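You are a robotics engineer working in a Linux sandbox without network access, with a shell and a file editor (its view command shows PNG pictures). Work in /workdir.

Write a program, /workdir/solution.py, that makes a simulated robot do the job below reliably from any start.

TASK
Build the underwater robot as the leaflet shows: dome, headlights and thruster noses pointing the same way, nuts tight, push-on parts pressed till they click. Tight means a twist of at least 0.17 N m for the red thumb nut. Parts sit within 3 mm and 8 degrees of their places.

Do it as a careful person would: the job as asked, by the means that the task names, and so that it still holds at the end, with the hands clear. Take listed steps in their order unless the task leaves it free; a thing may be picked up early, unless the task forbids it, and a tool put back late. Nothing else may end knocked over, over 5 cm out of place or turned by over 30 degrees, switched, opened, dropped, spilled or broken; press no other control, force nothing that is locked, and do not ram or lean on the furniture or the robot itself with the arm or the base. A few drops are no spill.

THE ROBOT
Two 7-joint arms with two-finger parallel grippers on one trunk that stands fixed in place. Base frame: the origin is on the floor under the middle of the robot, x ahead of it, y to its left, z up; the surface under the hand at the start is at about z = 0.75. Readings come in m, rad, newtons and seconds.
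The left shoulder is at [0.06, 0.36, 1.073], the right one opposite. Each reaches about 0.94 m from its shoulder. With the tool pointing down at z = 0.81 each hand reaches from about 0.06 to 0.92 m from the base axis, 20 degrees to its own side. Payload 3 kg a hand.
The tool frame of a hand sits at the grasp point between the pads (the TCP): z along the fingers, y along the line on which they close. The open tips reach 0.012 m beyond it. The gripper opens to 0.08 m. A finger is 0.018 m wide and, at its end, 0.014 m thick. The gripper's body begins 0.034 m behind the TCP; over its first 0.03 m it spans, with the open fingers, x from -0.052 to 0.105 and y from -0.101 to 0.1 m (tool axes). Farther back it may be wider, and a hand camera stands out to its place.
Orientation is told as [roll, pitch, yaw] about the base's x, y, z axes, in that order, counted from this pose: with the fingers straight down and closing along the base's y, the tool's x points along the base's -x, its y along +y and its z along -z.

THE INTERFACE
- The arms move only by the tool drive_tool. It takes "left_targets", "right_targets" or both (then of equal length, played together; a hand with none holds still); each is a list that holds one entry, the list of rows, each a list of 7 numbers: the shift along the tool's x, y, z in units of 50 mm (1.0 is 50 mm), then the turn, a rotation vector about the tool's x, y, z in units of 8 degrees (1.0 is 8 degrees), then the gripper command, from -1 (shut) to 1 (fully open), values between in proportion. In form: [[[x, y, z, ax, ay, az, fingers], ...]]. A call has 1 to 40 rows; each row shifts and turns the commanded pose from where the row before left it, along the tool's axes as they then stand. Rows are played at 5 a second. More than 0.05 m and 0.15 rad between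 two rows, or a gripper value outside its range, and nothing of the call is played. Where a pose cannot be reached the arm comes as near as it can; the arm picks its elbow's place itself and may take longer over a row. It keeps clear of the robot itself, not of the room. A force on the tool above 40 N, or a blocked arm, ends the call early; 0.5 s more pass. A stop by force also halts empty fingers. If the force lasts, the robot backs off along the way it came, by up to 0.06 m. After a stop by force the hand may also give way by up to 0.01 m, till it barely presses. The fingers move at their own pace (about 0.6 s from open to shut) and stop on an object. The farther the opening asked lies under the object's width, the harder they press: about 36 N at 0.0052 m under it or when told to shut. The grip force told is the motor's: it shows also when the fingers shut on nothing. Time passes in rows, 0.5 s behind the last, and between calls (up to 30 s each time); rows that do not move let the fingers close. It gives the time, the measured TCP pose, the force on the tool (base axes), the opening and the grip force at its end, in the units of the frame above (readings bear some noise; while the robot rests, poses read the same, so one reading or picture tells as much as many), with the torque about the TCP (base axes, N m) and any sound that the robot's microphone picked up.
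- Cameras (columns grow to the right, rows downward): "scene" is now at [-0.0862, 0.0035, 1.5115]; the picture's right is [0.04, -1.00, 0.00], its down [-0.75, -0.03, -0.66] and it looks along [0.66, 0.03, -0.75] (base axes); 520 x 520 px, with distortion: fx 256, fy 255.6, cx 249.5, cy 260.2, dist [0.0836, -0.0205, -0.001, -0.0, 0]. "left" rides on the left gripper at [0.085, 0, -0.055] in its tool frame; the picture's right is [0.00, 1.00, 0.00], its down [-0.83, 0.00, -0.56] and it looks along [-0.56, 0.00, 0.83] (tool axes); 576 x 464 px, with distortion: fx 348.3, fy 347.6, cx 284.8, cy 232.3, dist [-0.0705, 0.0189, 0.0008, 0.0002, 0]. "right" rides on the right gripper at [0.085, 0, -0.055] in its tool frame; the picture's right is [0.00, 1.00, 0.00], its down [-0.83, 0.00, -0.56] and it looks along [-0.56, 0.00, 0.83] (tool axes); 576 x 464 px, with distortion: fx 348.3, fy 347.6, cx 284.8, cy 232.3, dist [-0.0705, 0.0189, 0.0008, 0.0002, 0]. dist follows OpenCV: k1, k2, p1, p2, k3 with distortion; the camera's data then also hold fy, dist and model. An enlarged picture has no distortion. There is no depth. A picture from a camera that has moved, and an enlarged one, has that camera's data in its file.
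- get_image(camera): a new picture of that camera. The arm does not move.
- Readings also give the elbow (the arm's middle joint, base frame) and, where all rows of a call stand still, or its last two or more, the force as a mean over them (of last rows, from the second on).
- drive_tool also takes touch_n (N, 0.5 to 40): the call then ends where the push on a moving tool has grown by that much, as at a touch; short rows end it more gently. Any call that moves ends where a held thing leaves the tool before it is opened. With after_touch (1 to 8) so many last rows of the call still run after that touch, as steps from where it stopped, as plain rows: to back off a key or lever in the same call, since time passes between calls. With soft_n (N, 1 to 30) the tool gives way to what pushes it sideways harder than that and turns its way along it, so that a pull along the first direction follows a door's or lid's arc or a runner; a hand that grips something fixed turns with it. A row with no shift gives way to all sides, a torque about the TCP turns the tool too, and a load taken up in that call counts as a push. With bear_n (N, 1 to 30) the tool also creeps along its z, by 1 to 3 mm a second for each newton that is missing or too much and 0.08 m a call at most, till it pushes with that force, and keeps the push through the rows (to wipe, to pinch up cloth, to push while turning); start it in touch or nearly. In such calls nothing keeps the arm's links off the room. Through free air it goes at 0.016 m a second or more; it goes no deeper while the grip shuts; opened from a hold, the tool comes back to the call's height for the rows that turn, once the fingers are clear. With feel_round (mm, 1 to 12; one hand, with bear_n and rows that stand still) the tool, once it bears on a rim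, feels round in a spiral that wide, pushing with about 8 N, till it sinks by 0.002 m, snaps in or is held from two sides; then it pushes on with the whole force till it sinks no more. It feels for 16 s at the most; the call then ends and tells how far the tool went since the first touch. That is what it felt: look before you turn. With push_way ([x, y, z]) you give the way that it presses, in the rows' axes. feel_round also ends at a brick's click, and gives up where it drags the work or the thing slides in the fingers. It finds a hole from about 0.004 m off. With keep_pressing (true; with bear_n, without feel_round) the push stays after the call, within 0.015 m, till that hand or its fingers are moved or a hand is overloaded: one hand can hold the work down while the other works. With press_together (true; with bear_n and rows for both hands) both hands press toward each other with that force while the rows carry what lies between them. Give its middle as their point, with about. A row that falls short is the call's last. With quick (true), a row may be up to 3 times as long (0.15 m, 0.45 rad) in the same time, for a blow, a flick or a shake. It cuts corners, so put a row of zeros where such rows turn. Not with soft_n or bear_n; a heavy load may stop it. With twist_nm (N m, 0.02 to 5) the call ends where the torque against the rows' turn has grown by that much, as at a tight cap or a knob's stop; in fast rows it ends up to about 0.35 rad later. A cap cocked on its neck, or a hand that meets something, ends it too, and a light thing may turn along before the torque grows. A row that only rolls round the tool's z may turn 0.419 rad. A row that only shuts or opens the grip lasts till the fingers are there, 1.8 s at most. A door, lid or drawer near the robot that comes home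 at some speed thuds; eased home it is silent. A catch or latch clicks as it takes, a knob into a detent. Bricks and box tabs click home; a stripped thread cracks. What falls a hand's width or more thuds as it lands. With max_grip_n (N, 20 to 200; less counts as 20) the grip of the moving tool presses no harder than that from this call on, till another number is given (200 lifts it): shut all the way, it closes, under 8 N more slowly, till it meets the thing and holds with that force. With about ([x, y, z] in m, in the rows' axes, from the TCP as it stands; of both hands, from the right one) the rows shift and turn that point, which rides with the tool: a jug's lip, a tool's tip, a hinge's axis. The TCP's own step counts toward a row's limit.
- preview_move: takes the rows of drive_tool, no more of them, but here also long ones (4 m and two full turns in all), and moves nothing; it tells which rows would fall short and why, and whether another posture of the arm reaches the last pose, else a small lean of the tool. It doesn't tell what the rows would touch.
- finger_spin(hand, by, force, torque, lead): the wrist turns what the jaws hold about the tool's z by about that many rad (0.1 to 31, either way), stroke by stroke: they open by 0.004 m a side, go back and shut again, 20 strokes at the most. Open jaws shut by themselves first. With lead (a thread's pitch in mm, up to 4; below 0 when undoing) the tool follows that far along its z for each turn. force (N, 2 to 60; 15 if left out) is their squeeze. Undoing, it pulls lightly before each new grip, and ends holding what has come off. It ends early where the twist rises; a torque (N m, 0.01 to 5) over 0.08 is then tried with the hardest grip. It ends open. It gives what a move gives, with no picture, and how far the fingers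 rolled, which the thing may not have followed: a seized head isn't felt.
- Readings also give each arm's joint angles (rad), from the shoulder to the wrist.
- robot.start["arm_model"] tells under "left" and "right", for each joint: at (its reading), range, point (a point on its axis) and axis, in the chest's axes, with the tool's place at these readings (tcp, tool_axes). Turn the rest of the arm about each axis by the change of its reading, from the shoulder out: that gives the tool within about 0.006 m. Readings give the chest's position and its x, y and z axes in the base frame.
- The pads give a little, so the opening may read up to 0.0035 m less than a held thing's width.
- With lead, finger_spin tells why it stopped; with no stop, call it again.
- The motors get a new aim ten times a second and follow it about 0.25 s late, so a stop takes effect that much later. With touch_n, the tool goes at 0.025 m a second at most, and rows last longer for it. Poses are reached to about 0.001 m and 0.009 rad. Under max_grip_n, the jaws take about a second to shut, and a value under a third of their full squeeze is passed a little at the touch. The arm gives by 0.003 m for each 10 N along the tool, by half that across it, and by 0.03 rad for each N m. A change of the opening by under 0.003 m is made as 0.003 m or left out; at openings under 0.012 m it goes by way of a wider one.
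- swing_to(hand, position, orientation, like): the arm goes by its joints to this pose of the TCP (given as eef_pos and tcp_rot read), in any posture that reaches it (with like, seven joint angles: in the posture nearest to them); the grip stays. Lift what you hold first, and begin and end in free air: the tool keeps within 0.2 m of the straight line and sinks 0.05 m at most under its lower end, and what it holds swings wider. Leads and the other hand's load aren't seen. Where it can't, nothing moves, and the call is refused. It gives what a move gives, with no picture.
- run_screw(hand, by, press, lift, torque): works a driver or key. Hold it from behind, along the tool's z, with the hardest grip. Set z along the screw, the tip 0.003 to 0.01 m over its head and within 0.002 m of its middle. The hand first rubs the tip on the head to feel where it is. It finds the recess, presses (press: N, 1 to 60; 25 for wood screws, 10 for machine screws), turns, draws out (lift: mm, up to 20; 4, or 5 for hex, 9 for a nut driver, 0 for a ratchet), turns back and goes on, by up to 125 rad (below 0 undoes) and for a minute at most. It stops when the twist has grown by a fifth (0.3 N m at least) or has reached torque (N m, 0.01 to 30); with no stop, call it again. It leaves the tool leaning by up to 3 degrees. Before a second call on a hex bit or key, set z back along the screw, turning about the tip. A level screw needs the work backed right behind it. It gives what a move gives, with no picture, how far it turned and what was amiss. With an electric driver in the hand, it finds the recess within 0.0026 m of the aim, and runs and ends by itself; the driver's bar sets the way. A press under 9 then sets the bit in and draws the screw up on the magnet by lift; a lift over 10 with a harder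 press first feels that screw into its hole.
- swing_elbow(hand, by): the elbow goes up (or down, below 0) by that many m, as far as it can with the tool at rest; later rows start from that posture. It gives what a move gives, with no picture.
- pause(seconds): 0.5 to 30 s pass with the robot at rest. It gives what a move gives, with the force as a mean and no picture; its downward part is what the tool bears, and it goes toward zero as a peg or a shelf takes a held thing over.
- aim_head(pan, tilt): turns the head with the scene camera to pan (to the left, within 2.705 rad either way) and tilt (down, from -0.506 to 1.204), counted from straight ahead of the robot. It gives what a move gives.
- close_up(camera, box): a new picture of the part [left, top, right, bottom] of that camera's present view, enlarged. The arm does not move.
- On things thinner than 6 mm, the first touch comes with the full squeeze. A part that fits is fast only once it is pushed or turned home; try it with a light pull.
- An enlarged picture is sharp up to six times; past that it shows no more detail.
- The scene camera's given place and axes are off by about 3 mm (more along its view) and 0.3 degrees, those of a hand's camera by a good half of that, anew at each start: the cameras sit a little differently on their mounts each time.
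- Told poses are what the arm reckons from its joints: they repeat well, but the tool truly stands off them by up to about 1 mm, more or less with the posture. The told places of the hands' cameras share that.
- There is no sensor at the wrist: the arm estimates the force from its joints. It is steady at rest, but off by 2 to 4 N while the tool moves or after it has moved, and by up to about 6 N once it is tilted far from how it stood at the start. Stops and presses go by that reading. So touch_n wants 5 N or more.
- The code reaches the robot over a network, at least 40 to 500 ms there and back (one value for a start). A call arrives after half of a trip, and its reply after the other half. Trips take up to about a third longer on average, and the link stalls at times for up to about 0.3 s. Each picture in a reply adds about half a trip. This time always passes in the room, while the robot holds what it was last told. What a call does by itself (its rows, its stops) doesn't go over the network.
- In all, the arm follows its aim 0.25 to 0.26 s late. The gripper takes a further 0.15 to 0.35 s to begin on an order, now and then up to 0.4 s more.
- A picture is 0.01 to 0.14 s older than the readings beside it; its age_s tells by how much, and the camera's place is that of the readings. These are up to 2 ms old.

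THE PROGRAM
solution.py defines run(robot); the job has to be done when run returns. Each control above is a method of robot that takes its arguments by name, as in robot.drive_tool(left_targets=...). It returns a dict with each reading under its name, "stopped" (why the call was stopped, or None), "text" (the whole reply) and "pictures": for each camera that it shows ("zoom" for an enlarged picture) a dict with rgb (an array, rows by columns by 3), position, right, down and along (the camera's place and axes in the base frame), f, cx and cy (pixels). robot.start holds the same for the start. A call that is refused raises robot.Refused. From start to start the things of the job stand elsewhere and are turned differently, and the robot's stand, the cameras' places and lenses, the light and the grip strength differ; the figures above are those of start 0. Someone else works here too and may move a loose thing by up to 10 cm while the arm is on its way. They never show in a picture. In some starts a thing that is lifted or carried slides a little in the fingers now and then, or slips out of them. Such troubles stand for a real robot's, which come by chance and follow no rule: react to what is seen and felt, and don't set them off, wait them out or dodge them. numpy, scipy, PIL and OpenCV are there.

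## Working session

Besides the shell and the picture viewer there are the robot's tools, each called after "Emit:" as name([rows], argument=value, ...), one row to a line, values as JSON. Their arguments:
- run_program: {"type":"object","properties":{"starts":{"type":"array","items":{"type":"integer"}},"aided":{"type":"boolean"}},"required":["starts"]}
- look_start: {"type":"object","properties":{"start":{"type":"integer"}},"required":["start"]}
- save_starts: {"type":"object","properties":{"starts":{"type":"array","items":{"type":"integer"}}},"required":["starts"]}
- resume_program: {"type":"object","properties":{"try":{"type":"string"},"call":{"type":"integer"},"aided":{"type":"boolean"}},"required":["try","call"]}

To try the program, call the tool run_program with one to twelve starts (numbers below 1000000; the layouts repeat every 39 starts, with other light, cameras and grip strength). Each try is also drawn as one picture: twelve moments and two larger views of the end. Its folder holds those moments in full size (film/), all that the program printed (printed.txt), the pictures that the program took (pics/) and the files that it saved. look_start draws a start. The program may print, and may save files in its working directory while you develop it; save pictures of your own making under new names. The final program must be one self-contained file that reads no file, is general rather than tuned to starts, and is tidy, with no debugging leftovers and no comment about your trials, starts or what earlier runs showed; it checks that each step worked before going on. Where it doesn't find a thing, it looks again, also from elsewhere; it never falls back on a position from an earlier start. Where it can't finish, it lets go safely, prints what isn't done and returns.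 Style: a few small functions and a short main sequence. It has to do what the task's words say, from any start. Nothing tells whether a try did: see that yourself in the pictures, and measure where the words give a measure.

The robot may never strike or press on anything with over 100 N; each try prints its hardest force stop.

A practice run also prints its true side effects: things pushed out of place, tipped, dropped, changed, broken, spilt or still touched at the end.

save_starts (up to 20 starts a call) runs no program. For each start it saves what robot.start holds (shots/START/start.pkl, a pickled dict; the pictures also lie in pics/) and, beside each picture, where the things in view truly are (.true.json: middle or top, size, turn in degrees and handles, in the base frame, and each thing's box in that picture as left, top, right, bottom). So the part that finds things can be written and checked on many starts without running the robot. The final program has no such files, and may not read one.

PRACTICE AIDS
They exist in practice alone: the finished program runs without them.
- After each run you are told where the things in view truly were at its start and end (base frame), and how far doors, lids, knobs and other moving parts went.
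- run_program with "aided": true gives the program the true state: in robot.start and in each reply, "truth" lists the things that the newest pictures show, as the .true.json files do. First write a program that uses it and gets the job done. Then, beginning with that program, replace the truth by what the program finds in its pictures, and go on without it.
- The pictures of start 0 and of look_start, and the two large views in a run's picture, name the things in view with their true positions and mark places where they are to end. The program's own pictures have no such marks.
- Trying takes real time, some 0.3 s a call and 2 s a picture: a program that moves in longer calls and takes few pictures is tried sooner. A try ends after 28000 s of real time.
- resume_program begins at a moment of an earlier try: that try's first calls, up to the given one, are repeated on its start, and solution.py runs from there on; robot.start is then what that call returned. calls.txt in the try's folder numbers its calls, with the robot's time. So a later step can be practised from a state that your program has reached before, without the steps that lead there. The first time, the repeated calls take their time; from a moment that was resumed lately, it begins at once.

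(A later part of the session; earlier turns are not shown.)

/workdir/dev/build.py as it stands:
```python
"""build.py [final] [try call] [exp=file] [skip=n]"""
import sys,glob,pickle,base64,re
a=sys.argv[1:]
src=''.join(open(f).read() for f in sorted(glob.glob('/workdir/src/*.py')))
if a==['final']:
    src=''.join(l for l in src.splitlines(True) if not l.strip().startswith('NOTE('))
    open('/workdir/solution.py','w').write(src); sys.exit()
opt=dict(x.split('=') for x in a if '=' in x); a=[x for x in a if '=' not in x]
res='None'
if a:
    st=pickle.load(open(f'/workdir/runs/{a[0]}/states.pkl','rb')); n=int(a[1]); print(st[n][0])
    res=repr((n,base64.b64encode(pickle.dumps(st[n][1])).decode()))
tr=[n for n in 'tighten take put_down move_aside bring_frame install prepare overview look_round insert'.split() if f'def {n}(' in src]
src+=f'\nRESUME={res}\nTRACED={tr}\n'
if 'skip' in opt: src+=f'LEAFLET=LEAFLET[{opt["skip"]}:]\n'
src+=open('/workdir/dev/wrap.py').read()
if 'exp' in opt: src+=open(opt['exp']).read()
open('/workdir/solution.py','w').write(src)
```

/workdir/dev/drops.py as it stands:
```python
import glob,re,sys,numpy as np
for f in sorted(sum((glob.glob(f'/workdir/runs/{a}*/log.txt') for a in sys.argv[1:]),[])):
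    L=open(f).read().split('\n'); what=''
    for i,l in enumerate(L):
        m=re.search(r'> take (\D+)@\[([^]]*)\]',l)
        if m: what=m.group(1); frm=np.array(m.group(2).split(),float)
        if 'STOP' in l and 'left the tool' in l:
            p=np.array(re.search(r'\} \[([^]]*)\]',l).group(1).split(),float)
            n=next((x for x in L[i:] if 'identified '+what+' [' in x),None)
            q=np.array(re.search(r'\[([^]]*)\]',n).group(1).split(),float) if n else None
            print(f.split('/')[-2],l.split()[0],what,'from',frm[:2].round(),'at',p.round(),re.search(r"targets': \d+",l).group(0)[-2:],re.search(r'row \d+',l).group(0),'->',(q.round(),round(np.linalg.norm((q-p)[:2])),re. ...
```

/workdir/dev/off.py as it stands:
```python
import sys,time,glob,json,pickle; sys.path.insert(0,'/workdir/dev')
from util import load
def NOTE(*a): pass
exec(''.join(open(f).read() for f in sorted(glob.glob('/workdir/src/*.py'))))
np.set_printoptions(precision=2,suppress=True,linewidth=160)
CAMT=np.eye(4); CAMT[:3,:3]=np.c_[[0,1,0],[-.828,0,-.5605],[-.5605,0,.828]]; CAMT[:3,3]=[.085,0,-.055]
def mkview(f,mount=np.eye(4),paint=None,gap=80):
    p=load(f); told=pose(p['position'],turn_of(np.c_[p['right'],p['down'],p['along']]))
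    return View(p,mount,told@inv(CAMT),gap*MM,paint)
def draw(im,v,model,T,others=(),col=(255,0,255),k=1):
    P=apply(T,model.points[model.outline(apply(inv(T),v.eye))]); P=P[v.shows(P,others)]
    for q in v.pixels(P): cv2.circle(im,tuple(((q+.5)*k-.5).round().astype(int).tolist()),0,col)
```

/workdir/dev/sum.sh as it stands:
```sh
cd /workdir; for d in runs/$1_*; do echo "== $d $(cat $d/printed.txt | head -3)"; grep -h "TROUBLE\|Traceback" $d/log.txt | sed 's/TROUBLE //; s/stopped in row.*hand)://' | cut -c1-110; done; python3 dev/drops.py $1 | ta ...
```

View /tmp/s1.png

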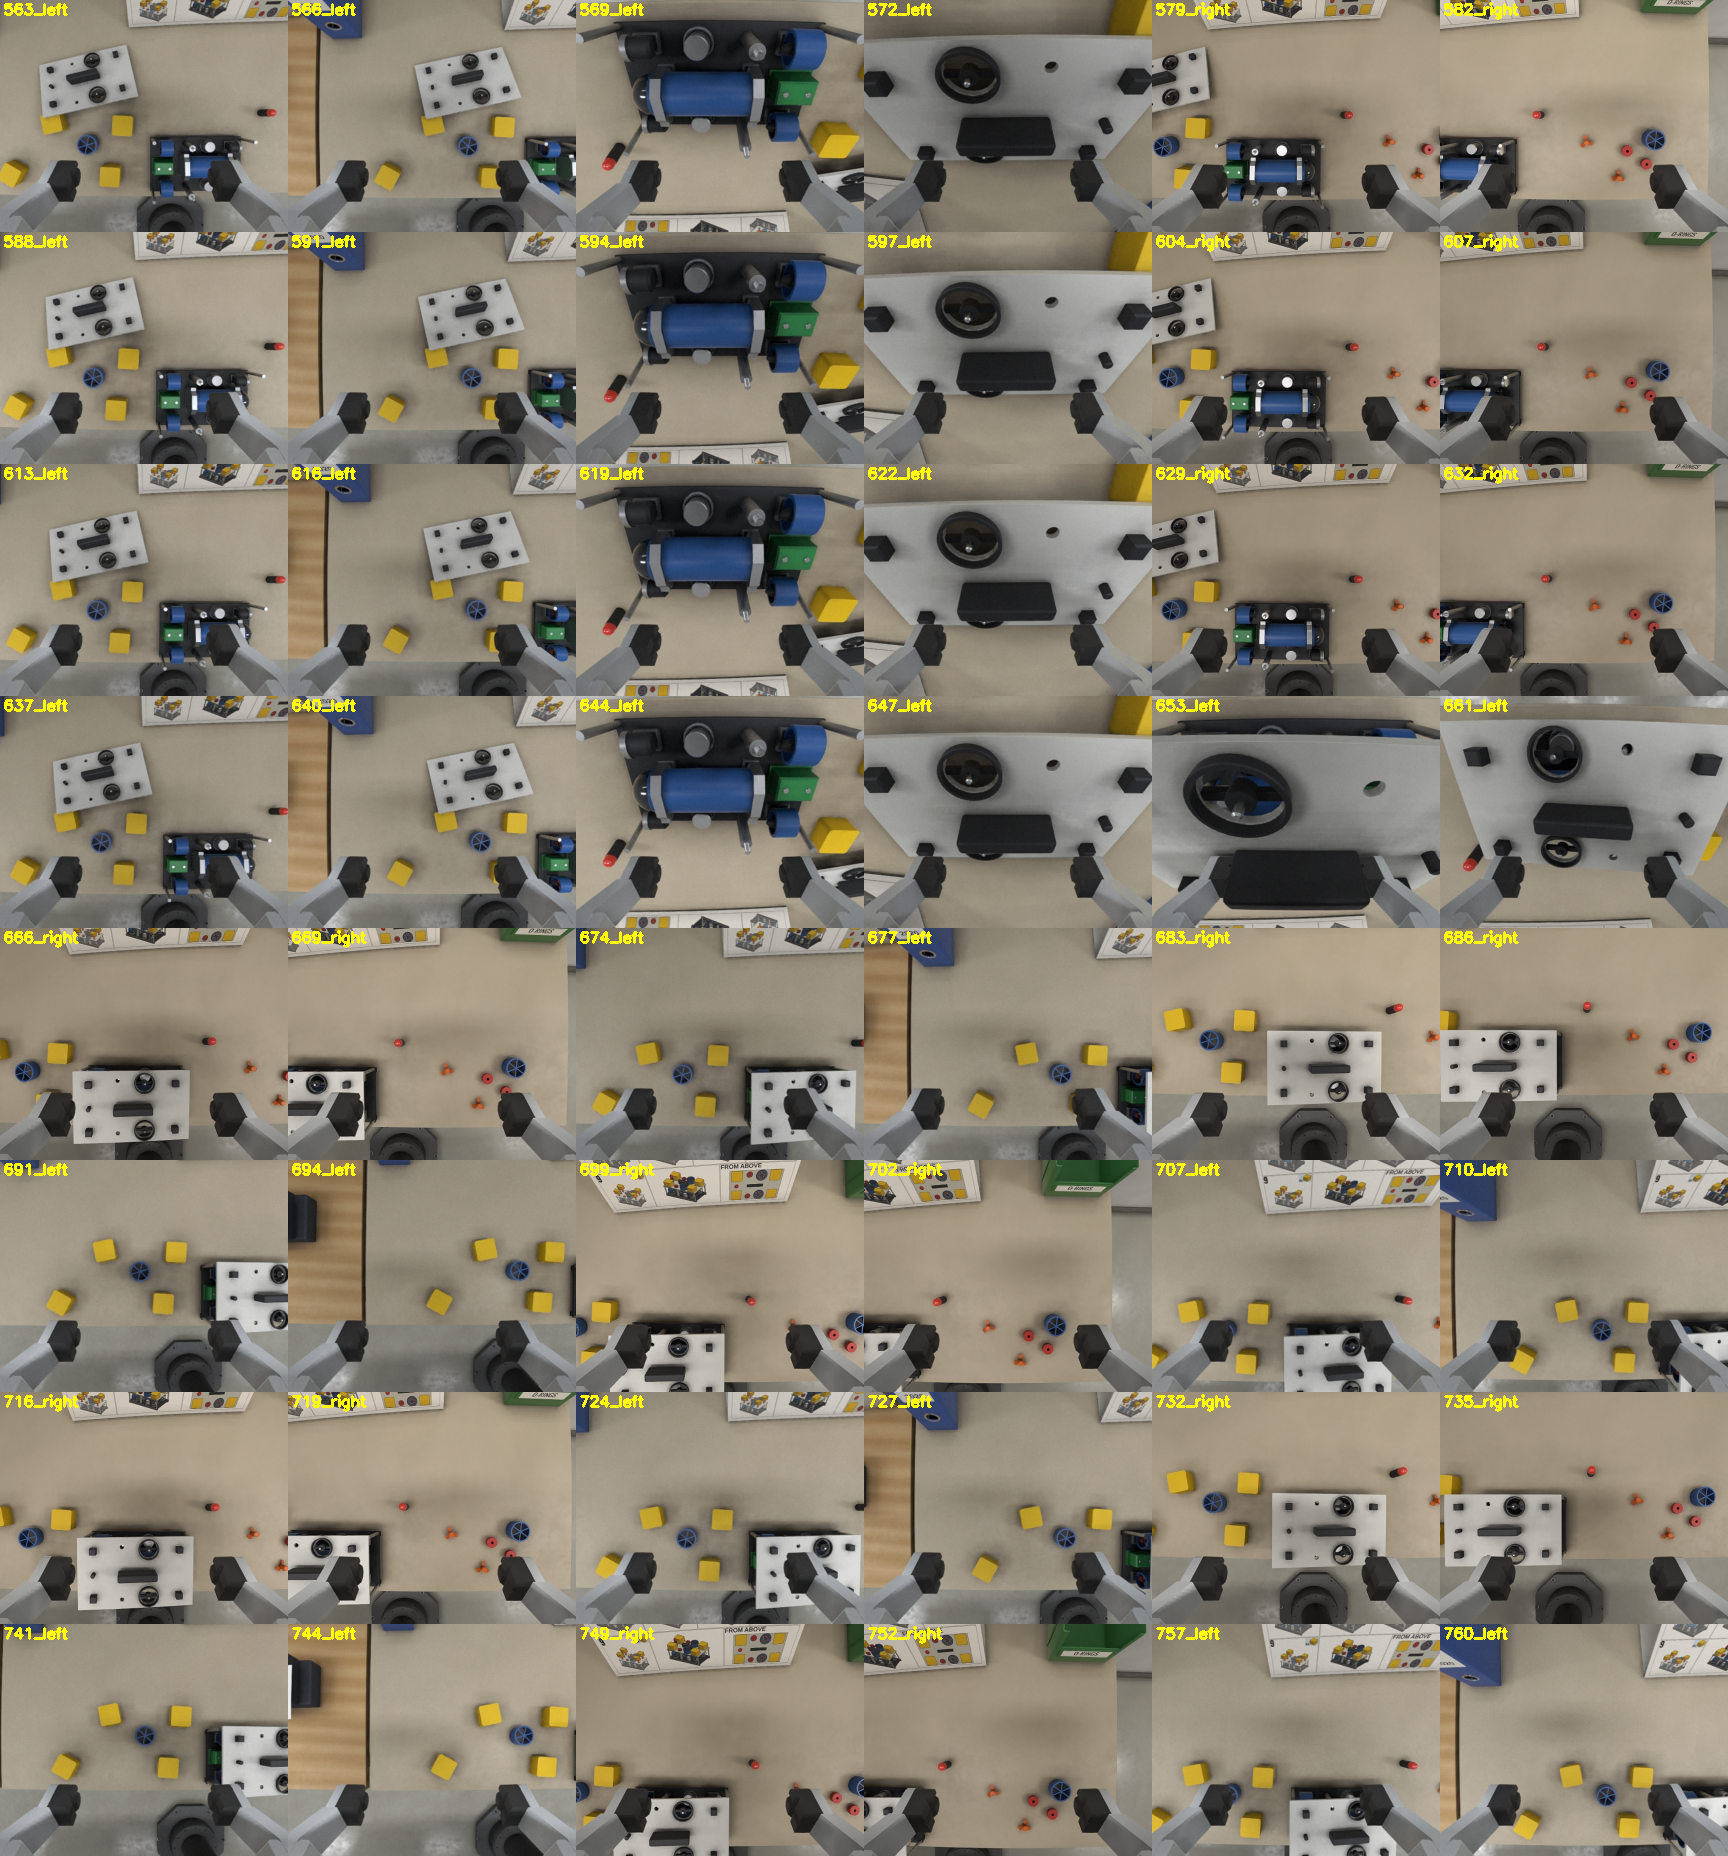

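View /tmp/s0.png

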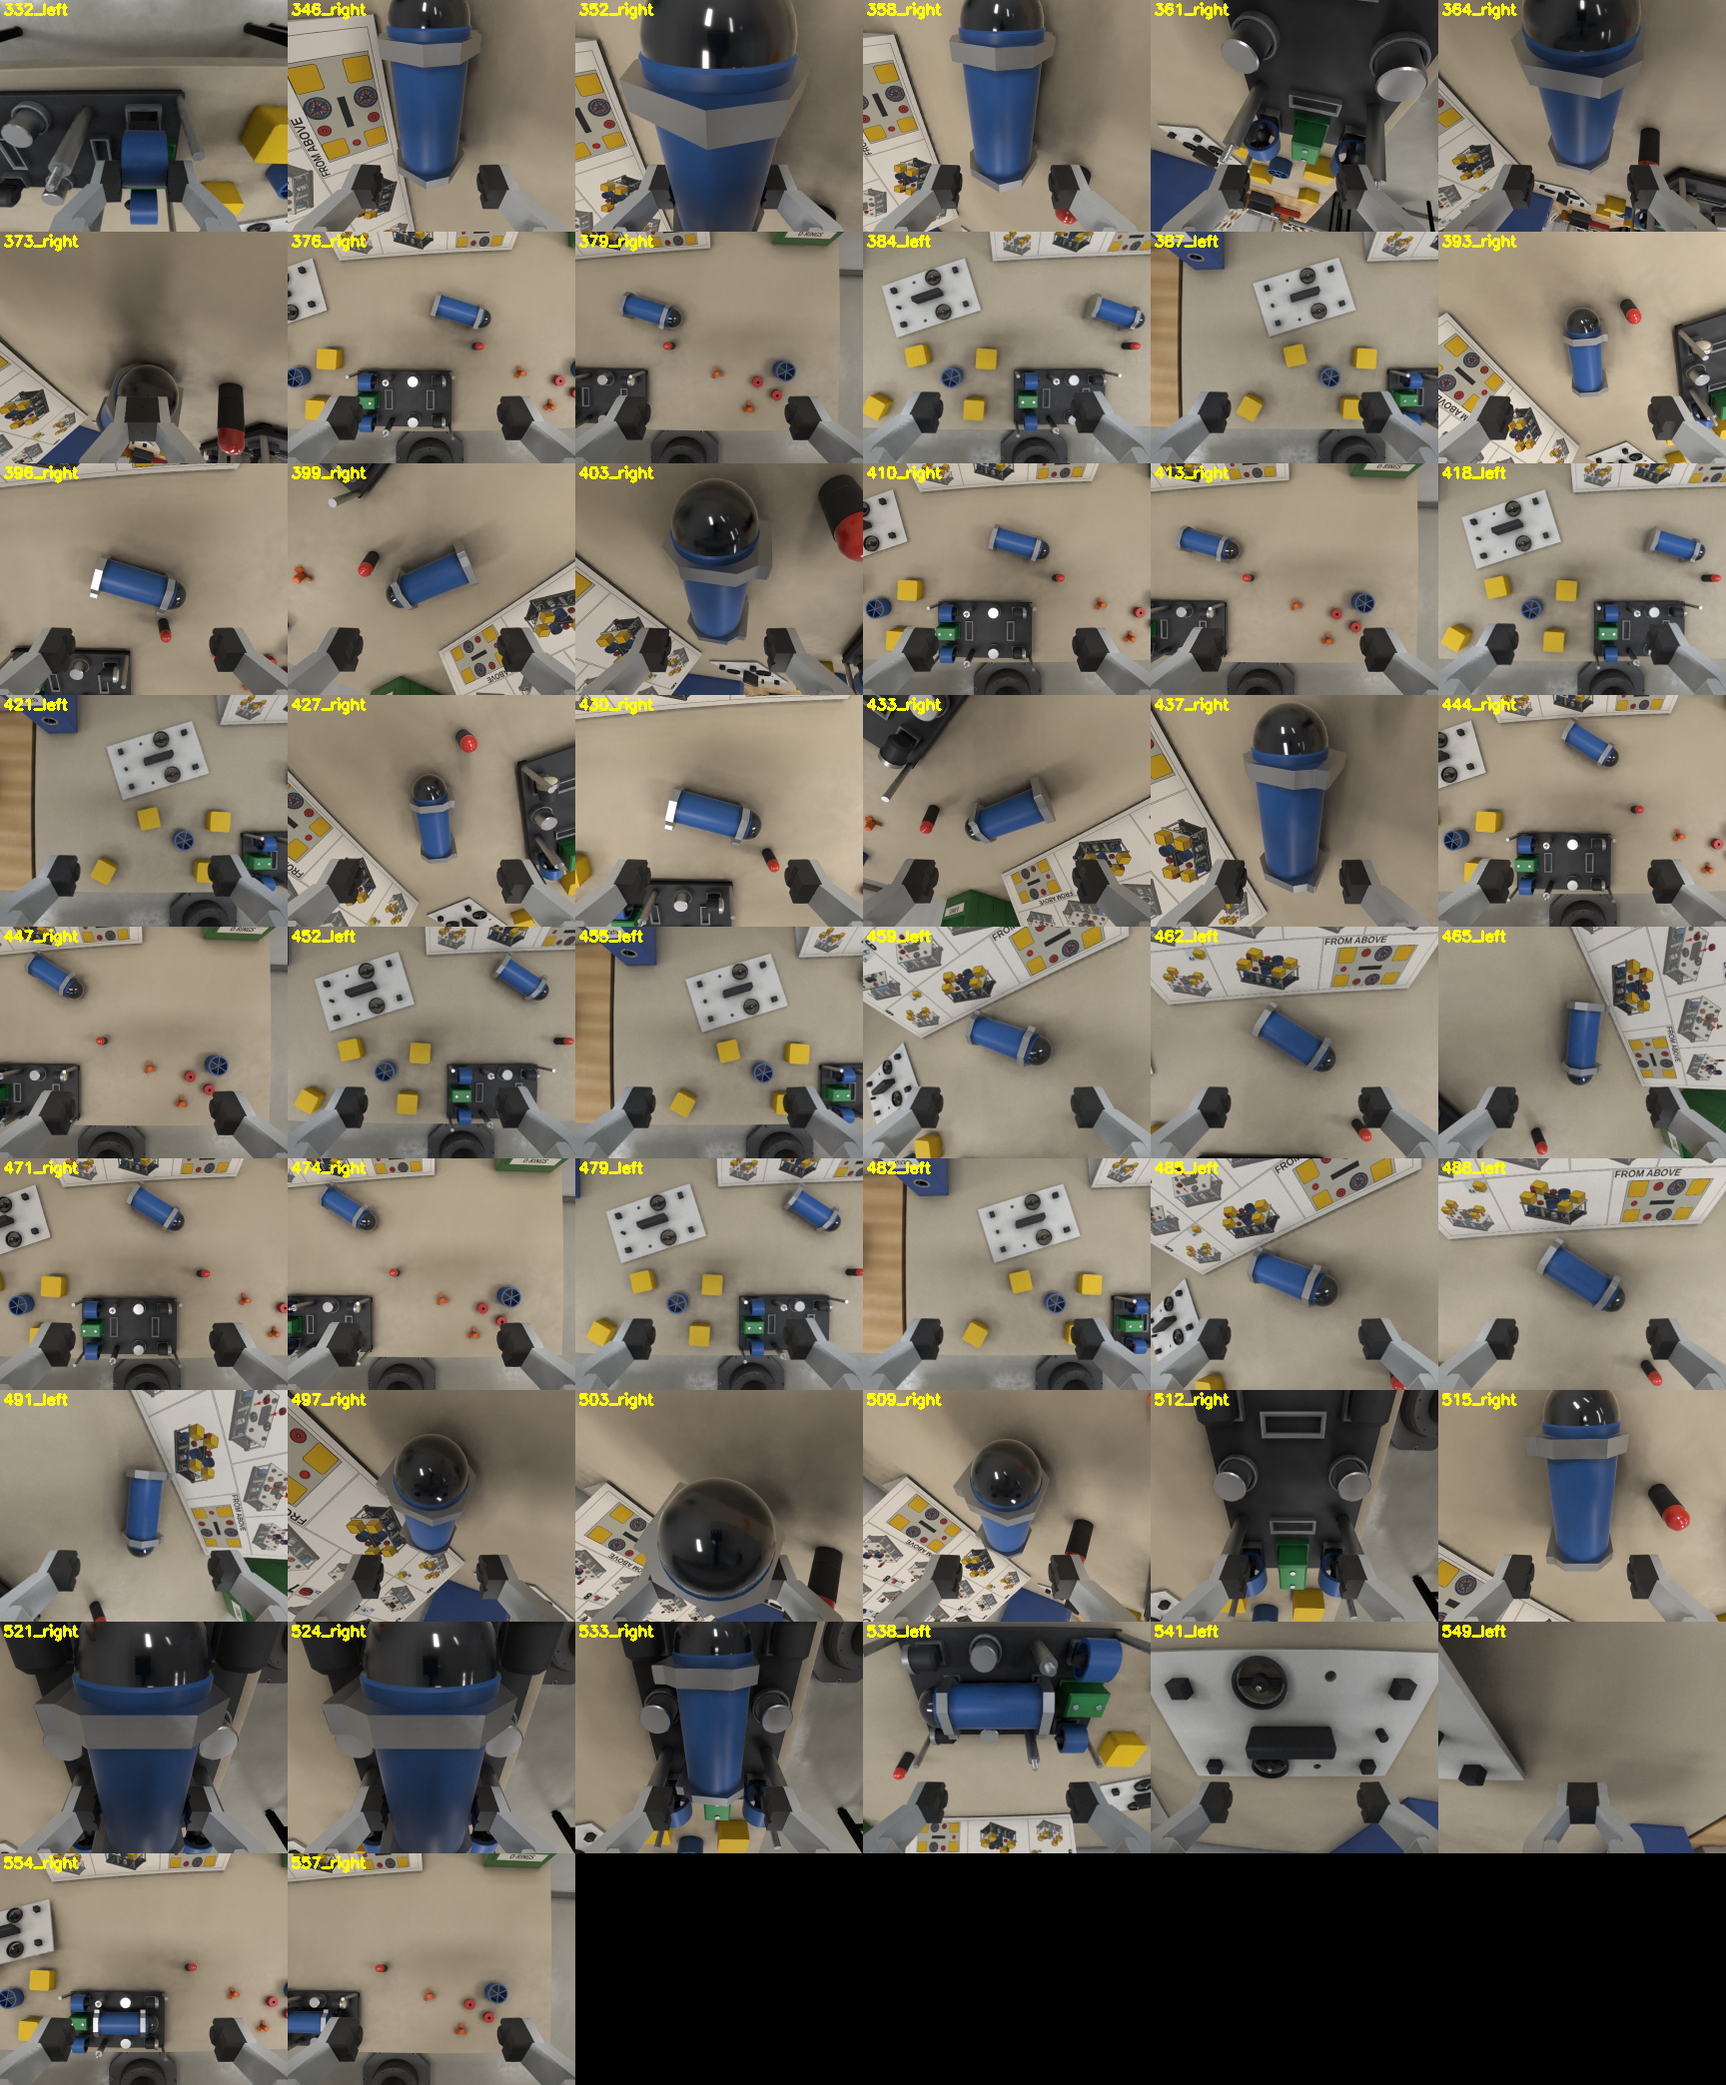

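```bash
cd /workdir && python3 dev/build.py && cat dev/wrap.py | head -80; cat dev/st.py
```

```text
# ================================================================ DEV WRAPPER
import pickle as _pk, base64 as _b64, time as _time, traceback as _tb, json as _json
_log = open('log.txt', 'w'); _N = [0, 0.0]; _truth = {}
def _fmt(a):
    if isinstance(a, (float, np.floating)): return f'{a:.2f}'
    if isinstance(a, np.ndarray): return '[' + ' '.join(f'{v:.2f}' for v in a.ravel()) + ']'
    return str(a)
def NOTE(*a):
    _log.write(f'#{_N[0]} {_N[1]:.0f}s ' + ' '.join(map(_fmt, a)) + '\n'); _log.flush()
_call = Arm.call
_KEYS = ('clock', 'left_', 'right_', 'chest', 'head pan')
def _call2(self, control, **kw):
    _N[0] += 1
    r = _call(self, control, **kw); _N[1] = r['clock']
    extra = ' | '.join(l for l in r['text'].split('\n') if l and not l.startswith(_KEYS + ('stopped',)) and 'joints allow' not in l)
    o = {k: (len(v[0]) if k.endswith('targets') else v) for k, v in kw.items()}
    NOTE('   .', control, o, self.T[:3, 3] / MM, np.degrees(np.array(r[self.side + '_tcp_rot'])), 'gap', self.gap / MM, 'F', np.array(r[self.side + '_contact_force']), 'Tz', float(r[self.side + '_torque'][2]) * 100, 'q', np.array(r[self.side + '_joint angles']), 'STOP ' + str(self.stopped).split(';')[0][11:] if self.stopped else '', extra if control != 'get_image' else '')
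    if 'truth' in r and r['truth']: _truth['now'] = r['truth']
    return r
Arm.call = _call2
def _state(bench):
    idx = lambda b: None if b is None else (b.side if isinstance(b, Arm) else bench.things.index(b))
    d = {k: v for k, v in vars(bench).items() if k not in ('arms', 'things')}
    d['things'] = [(KINDS.index(t.kind), t.seat, idx(t.base), t.lost) for t in bench.things]
    d['arms'] = [(a.mount, a.opening, a.shoulder, a.paint) for a in bench.arms]
    return d
def _restore(bench, d):
    for k, v in d.items():
        if k not in ('arms', 'things'): setattr(bench, k, v)
    bench.things = [Thing(KINDS[k], T) for k, T, *_ in d['things']]
    for t, (_, _, b, lost) in zip(bench.things, d['things']):
        t.lost = lost
        t.base = None if b is None else next(a for a in bench.arms if a.side == b) if isinstance(b, str) else bench.things[b]
    for a, v in zip(bench.arms, d['arms']): a.mount, a.opening, a.shoulder, a.paint = v
_states = {}; _B = [None]; _looks = {}
def _save(tag):
    _states[_N[0]] = (tag, _state(_B[0])); _pk.dump(_states, open('states.pkl', 'wb'))
_look = Arm.look
def _look2(self):
    v = _look(self); _N[0] += 1; NOTE('   look', self.side); _save('look ' + self.side); return v
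Arm.look = _look2
def _traced(name, show=None):
    f = globals()[name]
    def g(*a, **k):
        d = [x.kind.name + ('@' + _fmt(x.T[:3, 3] / MM) + _fmt(np.degrees(yaw_of(x.T))) + (f' lean {np.degrees(lean_of(x.T)):.0f}' if x.fallen else '') if isinstance(x, Thing) else _fmt(x.T[:2, 3] / MM)) if isinstance(x, Seat) or isinstance(x, Thing) and x.seat is not None else
             f'{x.arm.side} cost {x.cost:.1f} tilt {np.degrees(lean_of(x.grasp.T @ DOWN)):.0f} w {x.grasp.width / MM:.0f} to {_fmt(x.target[:3, 3] / MM)} lean {np.degrees(lean_of(x.target)):.0f}' if isinstance(x, Move) else '' for x in a]
        if name in ('install', 'prepare'): _save(name)
        NOTE('>', name, *[x for x in d if x]); return f(*a, **k)
    globals()[name] = g
for _n in TRACED: _traced(_n)
_fit = fit_edges
def fit_edges(view, model, T, others=(), doubt=STANDING, *a, **k):
    R = _fit(view, model, T, others, doubt, *a, **k)
    if 1e-5 < doubt[2] < 5 * MM:
        D = inv(T) @ R[0]
        NOTE('   fit', next(kk.name for kk in KINDS if kk.model is model), 'moved', D[:3, 3] / MM, np.degrees(turn_of(D)), 'share', R[1].mean())
    return R
_measure = measure; _chk = check_loose
def check_loose(bench, view, wanted=None):
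    global measure
    def m(view, kind, T, others, *a, **k):
        F = _measure(view, kind, T, others, *a, **k); s, e, R = F
        if s < 0.6 or apart(T, R) > 3 * MM or wanted and kind is wanted.kind: NOTE('   seen', kind.name, R[:3, 3] / MM, 'moved', (R - T)[:3, 3] / MM, np.degrees(wrap(yaw_of(R) - yaw_of(T))), 'score', s, e)
        return F
    measure = m
    try: return _chk(bench, view, wanted)
    finally: measure = _measure
_Bench = Bench.__init__
def _init(self, robot):
    _Bench(self, robot); _B[0] = self
    if RESUME: _restore(self, _pk.loads(_b64.b64decode(RESUME[1]))); _N[0] = RESUME[0]
Bench.__init__ = _init
_run = run
def run(robot):
    t0 = _time.process_time()
    if RESUME and 'arm_model' not in robot.start:
        robot.start['arm_model'] = {s: {'point': [[0.06, y, 0]]} for s, y in (('left', .36), ('right', -.36))}
    try: (EXPERIMENT if 'EXPERIMENT' in globals() else _run)(robot)
exec(open('/workdir/dev/off.py').read())
class FakeArm(Arm):
    def __init__(s, side):
        s.side, s.sign = side, 1 if side=='left' else -1
        s.home = flat(0.43, 0.45 * s.sign, 1.08) @ DOWN; s.T=s.aim=s.home; s.gap=0.08
def bench_of(run, n=None):
    st=pickle.load(open(f'/workdir/runs/{run}/states.pkl','rb')); d=st[max(st) if n is None else n][1]
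    b=Bench.__new__(Bench); b.arms=[FakeArm('right'),FakeArm('left')]
    b.last_seen,b.kept_free,b.failures,b.dice={},[],0,np.random.default_rng(0)
    for k,v in d.items():
        if k not in('arms','things'): setattr(b,k,v)
    b.things=[Thing(KINDS[k],T) for k,T,*_ in d['things']]
    for t,(_,_,bb,*l) in zip(b.things,d['things']):
        t.lost=bool(l and l[0])
        t.base=None if bb is None else next(a for a in b.arms if a.side==bb) if isinstance(bb,str) else b.things[bb]
    for a,v in zip(b.arms,d['arms']): a.mount,a.opening,a.shoulder,a.paint=v
    if b.outline is not None and b.outline.ndim==3: b.outline=ConvexHull(b.outline[:,0]).equations
    return b
def plan_view(b,out,extra=()):
    im=np.full((560,1100,3),230,np.uint8); px=lambda P:np.c_[550-P[:,1]*1000,560-(P[:,0]-0.48)*1000].astype(int)
    C=CELLS.reshape(-1,3)
    for q in px(C[abs(inland(C,b.outline))<.0025]): cv2.circle(im,tuple(q.tolist()),1,(0,0,0))
    cols={DARK:(40,40,40),GREY:(120,120,120),BLUE:(200,80,0),YELLOW:(0,200,220),GREEN:(0,150,0),RED:(0,0,220),ORANGE:(0,130,255)}
    for t in b.others():
        for q in px(t.cloud): cv2.circle(im,tuple(q.tolist()),0,cols[t.kind.colour])
    for site in b.kept_free[:1]: cv2.polylines(im,[px(apply(site,np.c_[rect(.22,.136),np.zeros(4)])).astype(np.int32)],True,(255,0,255))
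    for a in b.arms:
        for r in (.8,.89): cv2.circle(im,tuple(px(a.shoulder[None])[0].tolist()),int(r*1000),(200,200,150))
    cv2.imwrite(out,im)
import os,re
def looks(run):
    """call number of each look -> (picture file, gap mm, side)"""
    d=f'/workdir/runs/{run}'; lines=open(d+'/log.txt').read().split('\n')
    L=[(int(l[1:].split()[0]),float(re.search(r'gap ([\d.-]+)',lines[i-1])[1]),l.split()[-1]) for i,l in enumerate(lines) if re.match(r'#\d+ \d+s    look',l)]
    fs=[f for f in sorted(glob.glob(d+'/pics/*.png'),key=lambda f:int(os.path.basename(f).split('_')[0])) if not os.path.basename(f).startswith('000_')]
    assert len(fs)==len(L),(len(fs),len(L))
    return {n:(f,g,s) for (n,g,s),f in zip(L,fs)}
def view_at(run,n,b=None):
    b=b or bench_of(run,n); f,g,s=looks(run)[n]; a=next(a for a in b.arms if a.side==s)
    v=mkview(f,a.mount,a.paint,g); v.file=f; return v,b
PAL=np.array([(255,0,255),(200,220,240),(130,130,130),(0,0,0),(200,80,0),(0,160,0),(0,220,240),(0,130,255),(0,0,220),(255,255,255),(0,90,200)],np.uint8)
```

Emit:
run_program(starts=[21])

```text
start 21: the program ran to its end; ended at 1734 s after 691 calls; force stops 0; side effects: none; picture: runs/033_start21/film.png
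truly, at the start (base frame, m): vehicle frame middle [0.815, 0.063, 0.794], turned -99.0 degrees; pressure hull middle [0.903, -0.156, 0.779], turned -89.0 degrees; vehicle deck middle [0.862, 0.373, 0.767], turned -73.0 degrees; ballast weight middle [0.828, -0.1, 0.764], turned -76.0 degrees; ballast weight middle [0.827, -0.164, 0.764], turned -64.0 degrees; battery pack middle [0.818, -0.308, 0.768], turned -98.0 degrees; thruster middle [0.616, -0.036, 0.774], turned -91.0 degrees; headlight middle [0.761, -0.156, 0.769], turned -118.0 degrees; red thumb nut middle [0.596, 0.013, 0.757], turned -58.0 degrees; propeller middle [0.676, -0.22, 0.759], turned -108.0 degrees; propeller guard middle [0.665, 0.157, 0.764], turned -73.0 degrees; float middle [0.713, 0.233, 0.766], turned -93.0 degrees; float middle [0.596, 0.262, 0.766], turned -94.0 degrees; thruster middle [0.602, -0.117, 0.774], turned -99.0 degrees; headlight middle [0.606, -0.22, 0.769], turned -87.0 degrees; red thumb nut middle [0.691, -0.094, 0.757], turned -89.0 degrees
truly, at the end (base frame, m): vehicle frame middle [0.617, 0.059, 0.794], turned -91.0 degrees; vehicle deck middle [0.617, 0.058, 0.843], turned -91.0 degrees; ballast weight middle [0.573, 0.037, 0.778], turned -32.0 degrees; red thumb nut middle [0.567, 0.087, 0.838], turned -21.0 degrees; propeller middle [0.662, 0.033, 0.844], turned -91.0 degrees; propeller guard middle [0.662, 0.036, 0.845], turned -90.0 degrees; float middle [0.574, 0.139, 0.847], turned -1.0 degrees; float middle [0.66, -0.022, 0.847], turned -91.0 degrees; thruster middle [0.573, 0.132, 0.789], turned -90.0 degrees; headlight middle [0.571, -0.018, 0.783], turned -91.0 degrees; red thumb nut middle [0.667, 0.086, 0.838], turned -104.0 degrees; propeller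 middle [0.572, 0.034, 0.844], turned -93.0 degrees; propeller guard middle [0.572, 0.037, 0.845], turned -146.0 degrees; float middle [0.572, -0.021, 0.847], turned 179.0 degrees; float middle [0.662, 0.138, 0.847], turned -1.0 degrees; beacon middle [0.618, 0.138, 0.855], turned -62.0 degrees
```

```bash
cd /workdir && tail -12 dev/wrap.py; cat > /tmp/e1.py <<'E'
def EXPERIMENT(robot):
    print(robot.start['text'])
    for s in ('left','right'):
        print(robot.get_image(camera=s)['pictures'][s]['position'])
E
python3 dev/build.py exp=/tmp/e1.py; bash dev/sum.sh 033; grep -n "deck" runs/033_start21/log.txt | grep -v "seen\|fit " | head -20
```

```text
def _init(self, robot):
    _Bench(self, robot); _B[0] = self
    if RESUME: _restore(self, _pk.loads(_b64.b64decode(RESUME[1]))); _N[0] = RESUME[0]
Bench.__init__ = _init
_run = run
def run(robot):
    t0 = _time.process_time()
    if RESUME and 'arm_model' not in robot.start:
        robot.start['arm_model'] = {s: {'point': [[0.06, y, 0]]} for s, y in (('left', .36), ('right', -.36))}
    try: (EXPERIMENT if 'EXPERIMENT' in globals() else _run)(robot)
    except Exception: NOTE(_tb.format_exc()); print(_tb.format_exc()[-150:])
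    _save('end'); NOTE('cpu', _time.process_time() - t0)
== runs/033_start21 
#51 179s a propeller is not where it was
541:#339 815s > install deck[0.00 0.00]
549:#344 827s > take deck@[861.57 373.96 750.00]-72.58 left cost 1.2 tilt 7 w 70 to [619.17 60.29 825.43] lean 0
557:#350 838s > insert deck@[861.62 373.11 750.00]-72.65 frame@[618.16 61.02 748.36]-90.97
565:#353 845s held deck [-0.24 0.22 -0.62] [-0.43 0.01 -0.07] share 0.97
569:#356 851s insert deck off [1.02 0.68 0.52]
573:#359 855s > install deck[0.00 0.00]
579:#361 856s verify deck [-0.06 -0.07 0.08] [-0.21 -0.07 -0.03] 0.93
596:#372 878s > insert thumb nut@[760.72 -375.73 750.00]-0.00 deck@[618.16 58.77 826.69]-91.18
680:#436 1147s > insert thumb nut@[655.28 -314.83 750.00]0.00 deck@[618.81 59.70 826.76]-91.17
764:#500 1400s > insert propeller@[677.21 -219.04 750.00]12.26 deck@[617.63 59.84 826.83]-91.41
797:#520 1431s > insert propeller@[601.59 -384.43 750.00]112.61 deck@[617.89 59.90 826.69]-91.38
833:#542 1473s > insert beacon@[741.48 -110.49 750.00]-0.00 deck@[617.16 57.84 827.02]-90.93
868:#564 1513s > insert propeller guard@[666.90 315.65 750.00]-12.37 deck@[617.31 59.03 825.59]-90.77
903:#586 1553s > insert propeller guard@[685.46 -375.69 750.00]-4.84 deck@[616.85 57.19 826.54]-90.79
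947:#611 1596s > insert float@[595.88 264.07 750.00]85.88 deck@[617.57 59.68 826.04]-90.68
980:#631 1629s > insert float@[719.79 395.84 750.00]11.09 deck@[617.87 59.39 825.46]-90.64
1021:#654 1670s > insert float@[597.68 501.02 750.00]61.30 deck@[617.64 58.84 825.26]-90.81
1063:#678 1709s > insert float@[712.82 233.68 750.00]-3.86 deck@[617.32 58.97 825.40]-90.92
```

Emit:
resume_program(try="032_start21", call=575)

```text
start 21: the program crashed; ended at 1496 s after 2 calls; force stops 0; side effects: rov deck is still touched; picture: runs/034_start21/film.png
truly, at the start (base frame, m): vehicle frame middle [0.815, 0.063, 0.794], turned -99.0 degrees; pressure hull middle [0.903, -0.156, 0.779], turned -89.0 degrees; vehicle deck middle [0.862, 0.373, 0.767], turned -73.0 degrees; ballast weight middle [0.828, -0.1, 0.764], turned -76.0 degrees; ballast weight middle [0.827, -0.164, 0.764], turned -64.0 degrees; battery pack middle [0.818, -0.308, 0.768], turned -98.0 degrees; thruster middle [0.616, -0.036, 0.774], turned -91.0 degrees; headlight middle [0.761, -0.156, 0.769], turned -118.0 degrees; red thumb nut middle [0.596, 0.013, 0.757], turned -58.0 degrees; propeller middle [0.676, -0.22, 0.759], turned -108.0 degrees; propeller guard middle [0.665, 0.157, 0.764], turned -73.0 degrees; float middle [0.713, 0.233, 0.766], turned -93.0 degrees; float middle [0.596, 0.262, 0.766], turned -94.0 degrees; thruster middle [0.602, -0.117, 0.774], turned -99.0 degrees; headlight middle [0.606, -0.22, 0.769], turned -87.0 degrees; red thumb nut middle [0.691, -0.094, 0.757], turned -89.0 degrees
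truly, at the end (base frame, m): vehicle frame middle [0.619, 0.059, 0.794], turned -90.0 degrees; pressure hull middle [0.624, 0.033, 0.793], turned -90.0 degrees; vehicle deck middle [0.825, 0.319, 0.783], turned -78.0 degrees; ballast weight middle [0.575, 0.037, 0.778], turned -31.0 degrees; battery pack middle [0.619, 0.14, 0.782], turned -90.0 degrees; thruster middle [0.664, 0.131, 0.789], turned -90.0 degrees; headlight middle [0.664, -0.019, 0.783], turned -90.0 degrees; red thumb nut middle [0.657, -0.313, 0.757], turned -58.0 degrees; propeller middle [0.676, -0.22, 0.759], turned -108.0 degrees; propeller guard middle [0.669, 0.315, 0.764], turned -73.0 degrees; float middle [0.713, 0.233, 0.766], turned -93.0 degrees; float middle [0.596, 0.262, 0.766], turned -94.0 degrees; thruster middle [0.574, 0.132, 0.789], turned -91.0 degrees; headlight middle [0.574, -0.018, 0.783], turned -90.0 degrees; red thumb nut middle [0.626, -0.358, 0.757], turned -89.0 degrees; propeller middle [0.593, -0.296, 0.759], turned -126.0 degrees
clock: 1495.3
left_eef_pos: [0.8281, 0.3193, 0.7838]
left_tcp_rot: [0.0, 0.002, 0.215]
left_contact_force: [-0.7, -1.5, 1.7]
left_torque: [0.37, 0.05, 0.0]
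left_finger_gap: 0.0777
left_gripper_force: 0.3
left_joint angles: [0.274, 1.141, -0.368, 1.065, 0.4, 1.002, 0.106]
left_elbow: [0.3752, 0.302, 1.135]
right_eef_pos: [0.4301, -0.4499, 1.0799]
right_tcp_rot: [-0.003, 0.0, -0.004]
right_contact_force: [1.6, 0.6, -0.5]
right_torque: [0.0, 0.22, -0.03]
right_finger_gap: 0.08
right_gripper_force: 0.2
right_joint angles: [-0.293, -0.525, 0.051, 2.566, 0.024, 1.1, -0.255]
right_elbow: [-0.022, -0.3311, 1.388]
left joints allow a turn about the tool's z of: [4.014, -2.094]
chest position: [-0.0001, 0.0, 1.0731]
chest axes: [[1.0, 0.0, 0.0], [0.0, 1.0, 0.0], [0.0, 0.0, 1.0]]
head pan, tilt: [0.106, 0.773]
stopped in row 1 (left hand): the force on the tool changed by as much as was asked; the commanded pose now lies on the row's line, as far along as the tool got
[0.746  0.3013 0.8379]
[ 0.3443 -0.4499  1.1354]
Traceback (most recent call last):
  File "solution.py", line 1663, in run
    _save('end'); NOTE('cpu', _time.process_time() - t0)
    ~~~~~^^^^^^^
  File "solution.py", line 1620, in _save
    _states[_N[0]] = (tag, _state(_B[0])); _pk.dump(_states, open('states.pkl', 'wb'))
                           ~~~~~~^^^^^^^
  File "solution.py", line 1606, in _state
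    d = {k: v for k, v in vars(bench).items() if k not in ('arms', 'things')}
                          ~~~~^^^^^^^
TypeError: vars() argument must have __dict__ attribute
```

```bash
cd /workdir/runs/032_start21/pics && python3 - <<'E'
import cv2,numpy as np
n=['515_right','524_right','533_right','538_left','569_left','572_left','647_left','653_left','661_left']
ims=[cv2.imread(x+'.png') for x in n]
for im,x in zip(ims,n): cv2.putText(im,x,(5,20),0,0.7,(0,255,255),2)
cv2.imwrite('/tmp/s2.png',np.vstack([np.hstack(ims[i:i+3]) for i in (0,3,6)]))
E
cat /workdir/dev/off.py
```

```text
import sys,time,glob,json,pickle; sys.path.insert(0,'/workdir/dev')
from util import load
def NOTE(*a): pass
exec(''.join(open(f).read() for f in sorted(glob.glob('/workdir/src/*.py'))))
np.set_printoptions(precision=2,suppress=True,linewidth=160)
CAMT=np.eye(4); CAMT[:3,:3]=np.c_[[0,1,0],[-.828,0,-.5605],[-.5605,0,.828]]; CAMT[:3,3]=[.085,0,-.055]
def mkview(f,mount=np.eye(4),paint=None,gap=80):
    p=load(f); told=pose(p['position'],turn_of(np.c_[p['right'],p['down'],p['along']]))
    return View(p,mount,told@inv(CAMT),gap*MM,paint)
def draw(im,v,model,T,others=(),col=(255,0,255),k=1):
    P=apply(T,model.points[model.outline(apply(inv(T),v.eye))]); P=P[v.shows(P,others)]
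    for q in v.pixels(P): cv2.circle(im,tuple(((q+.5)*k-.5).round().astype(int).tolist()),0,col)
```

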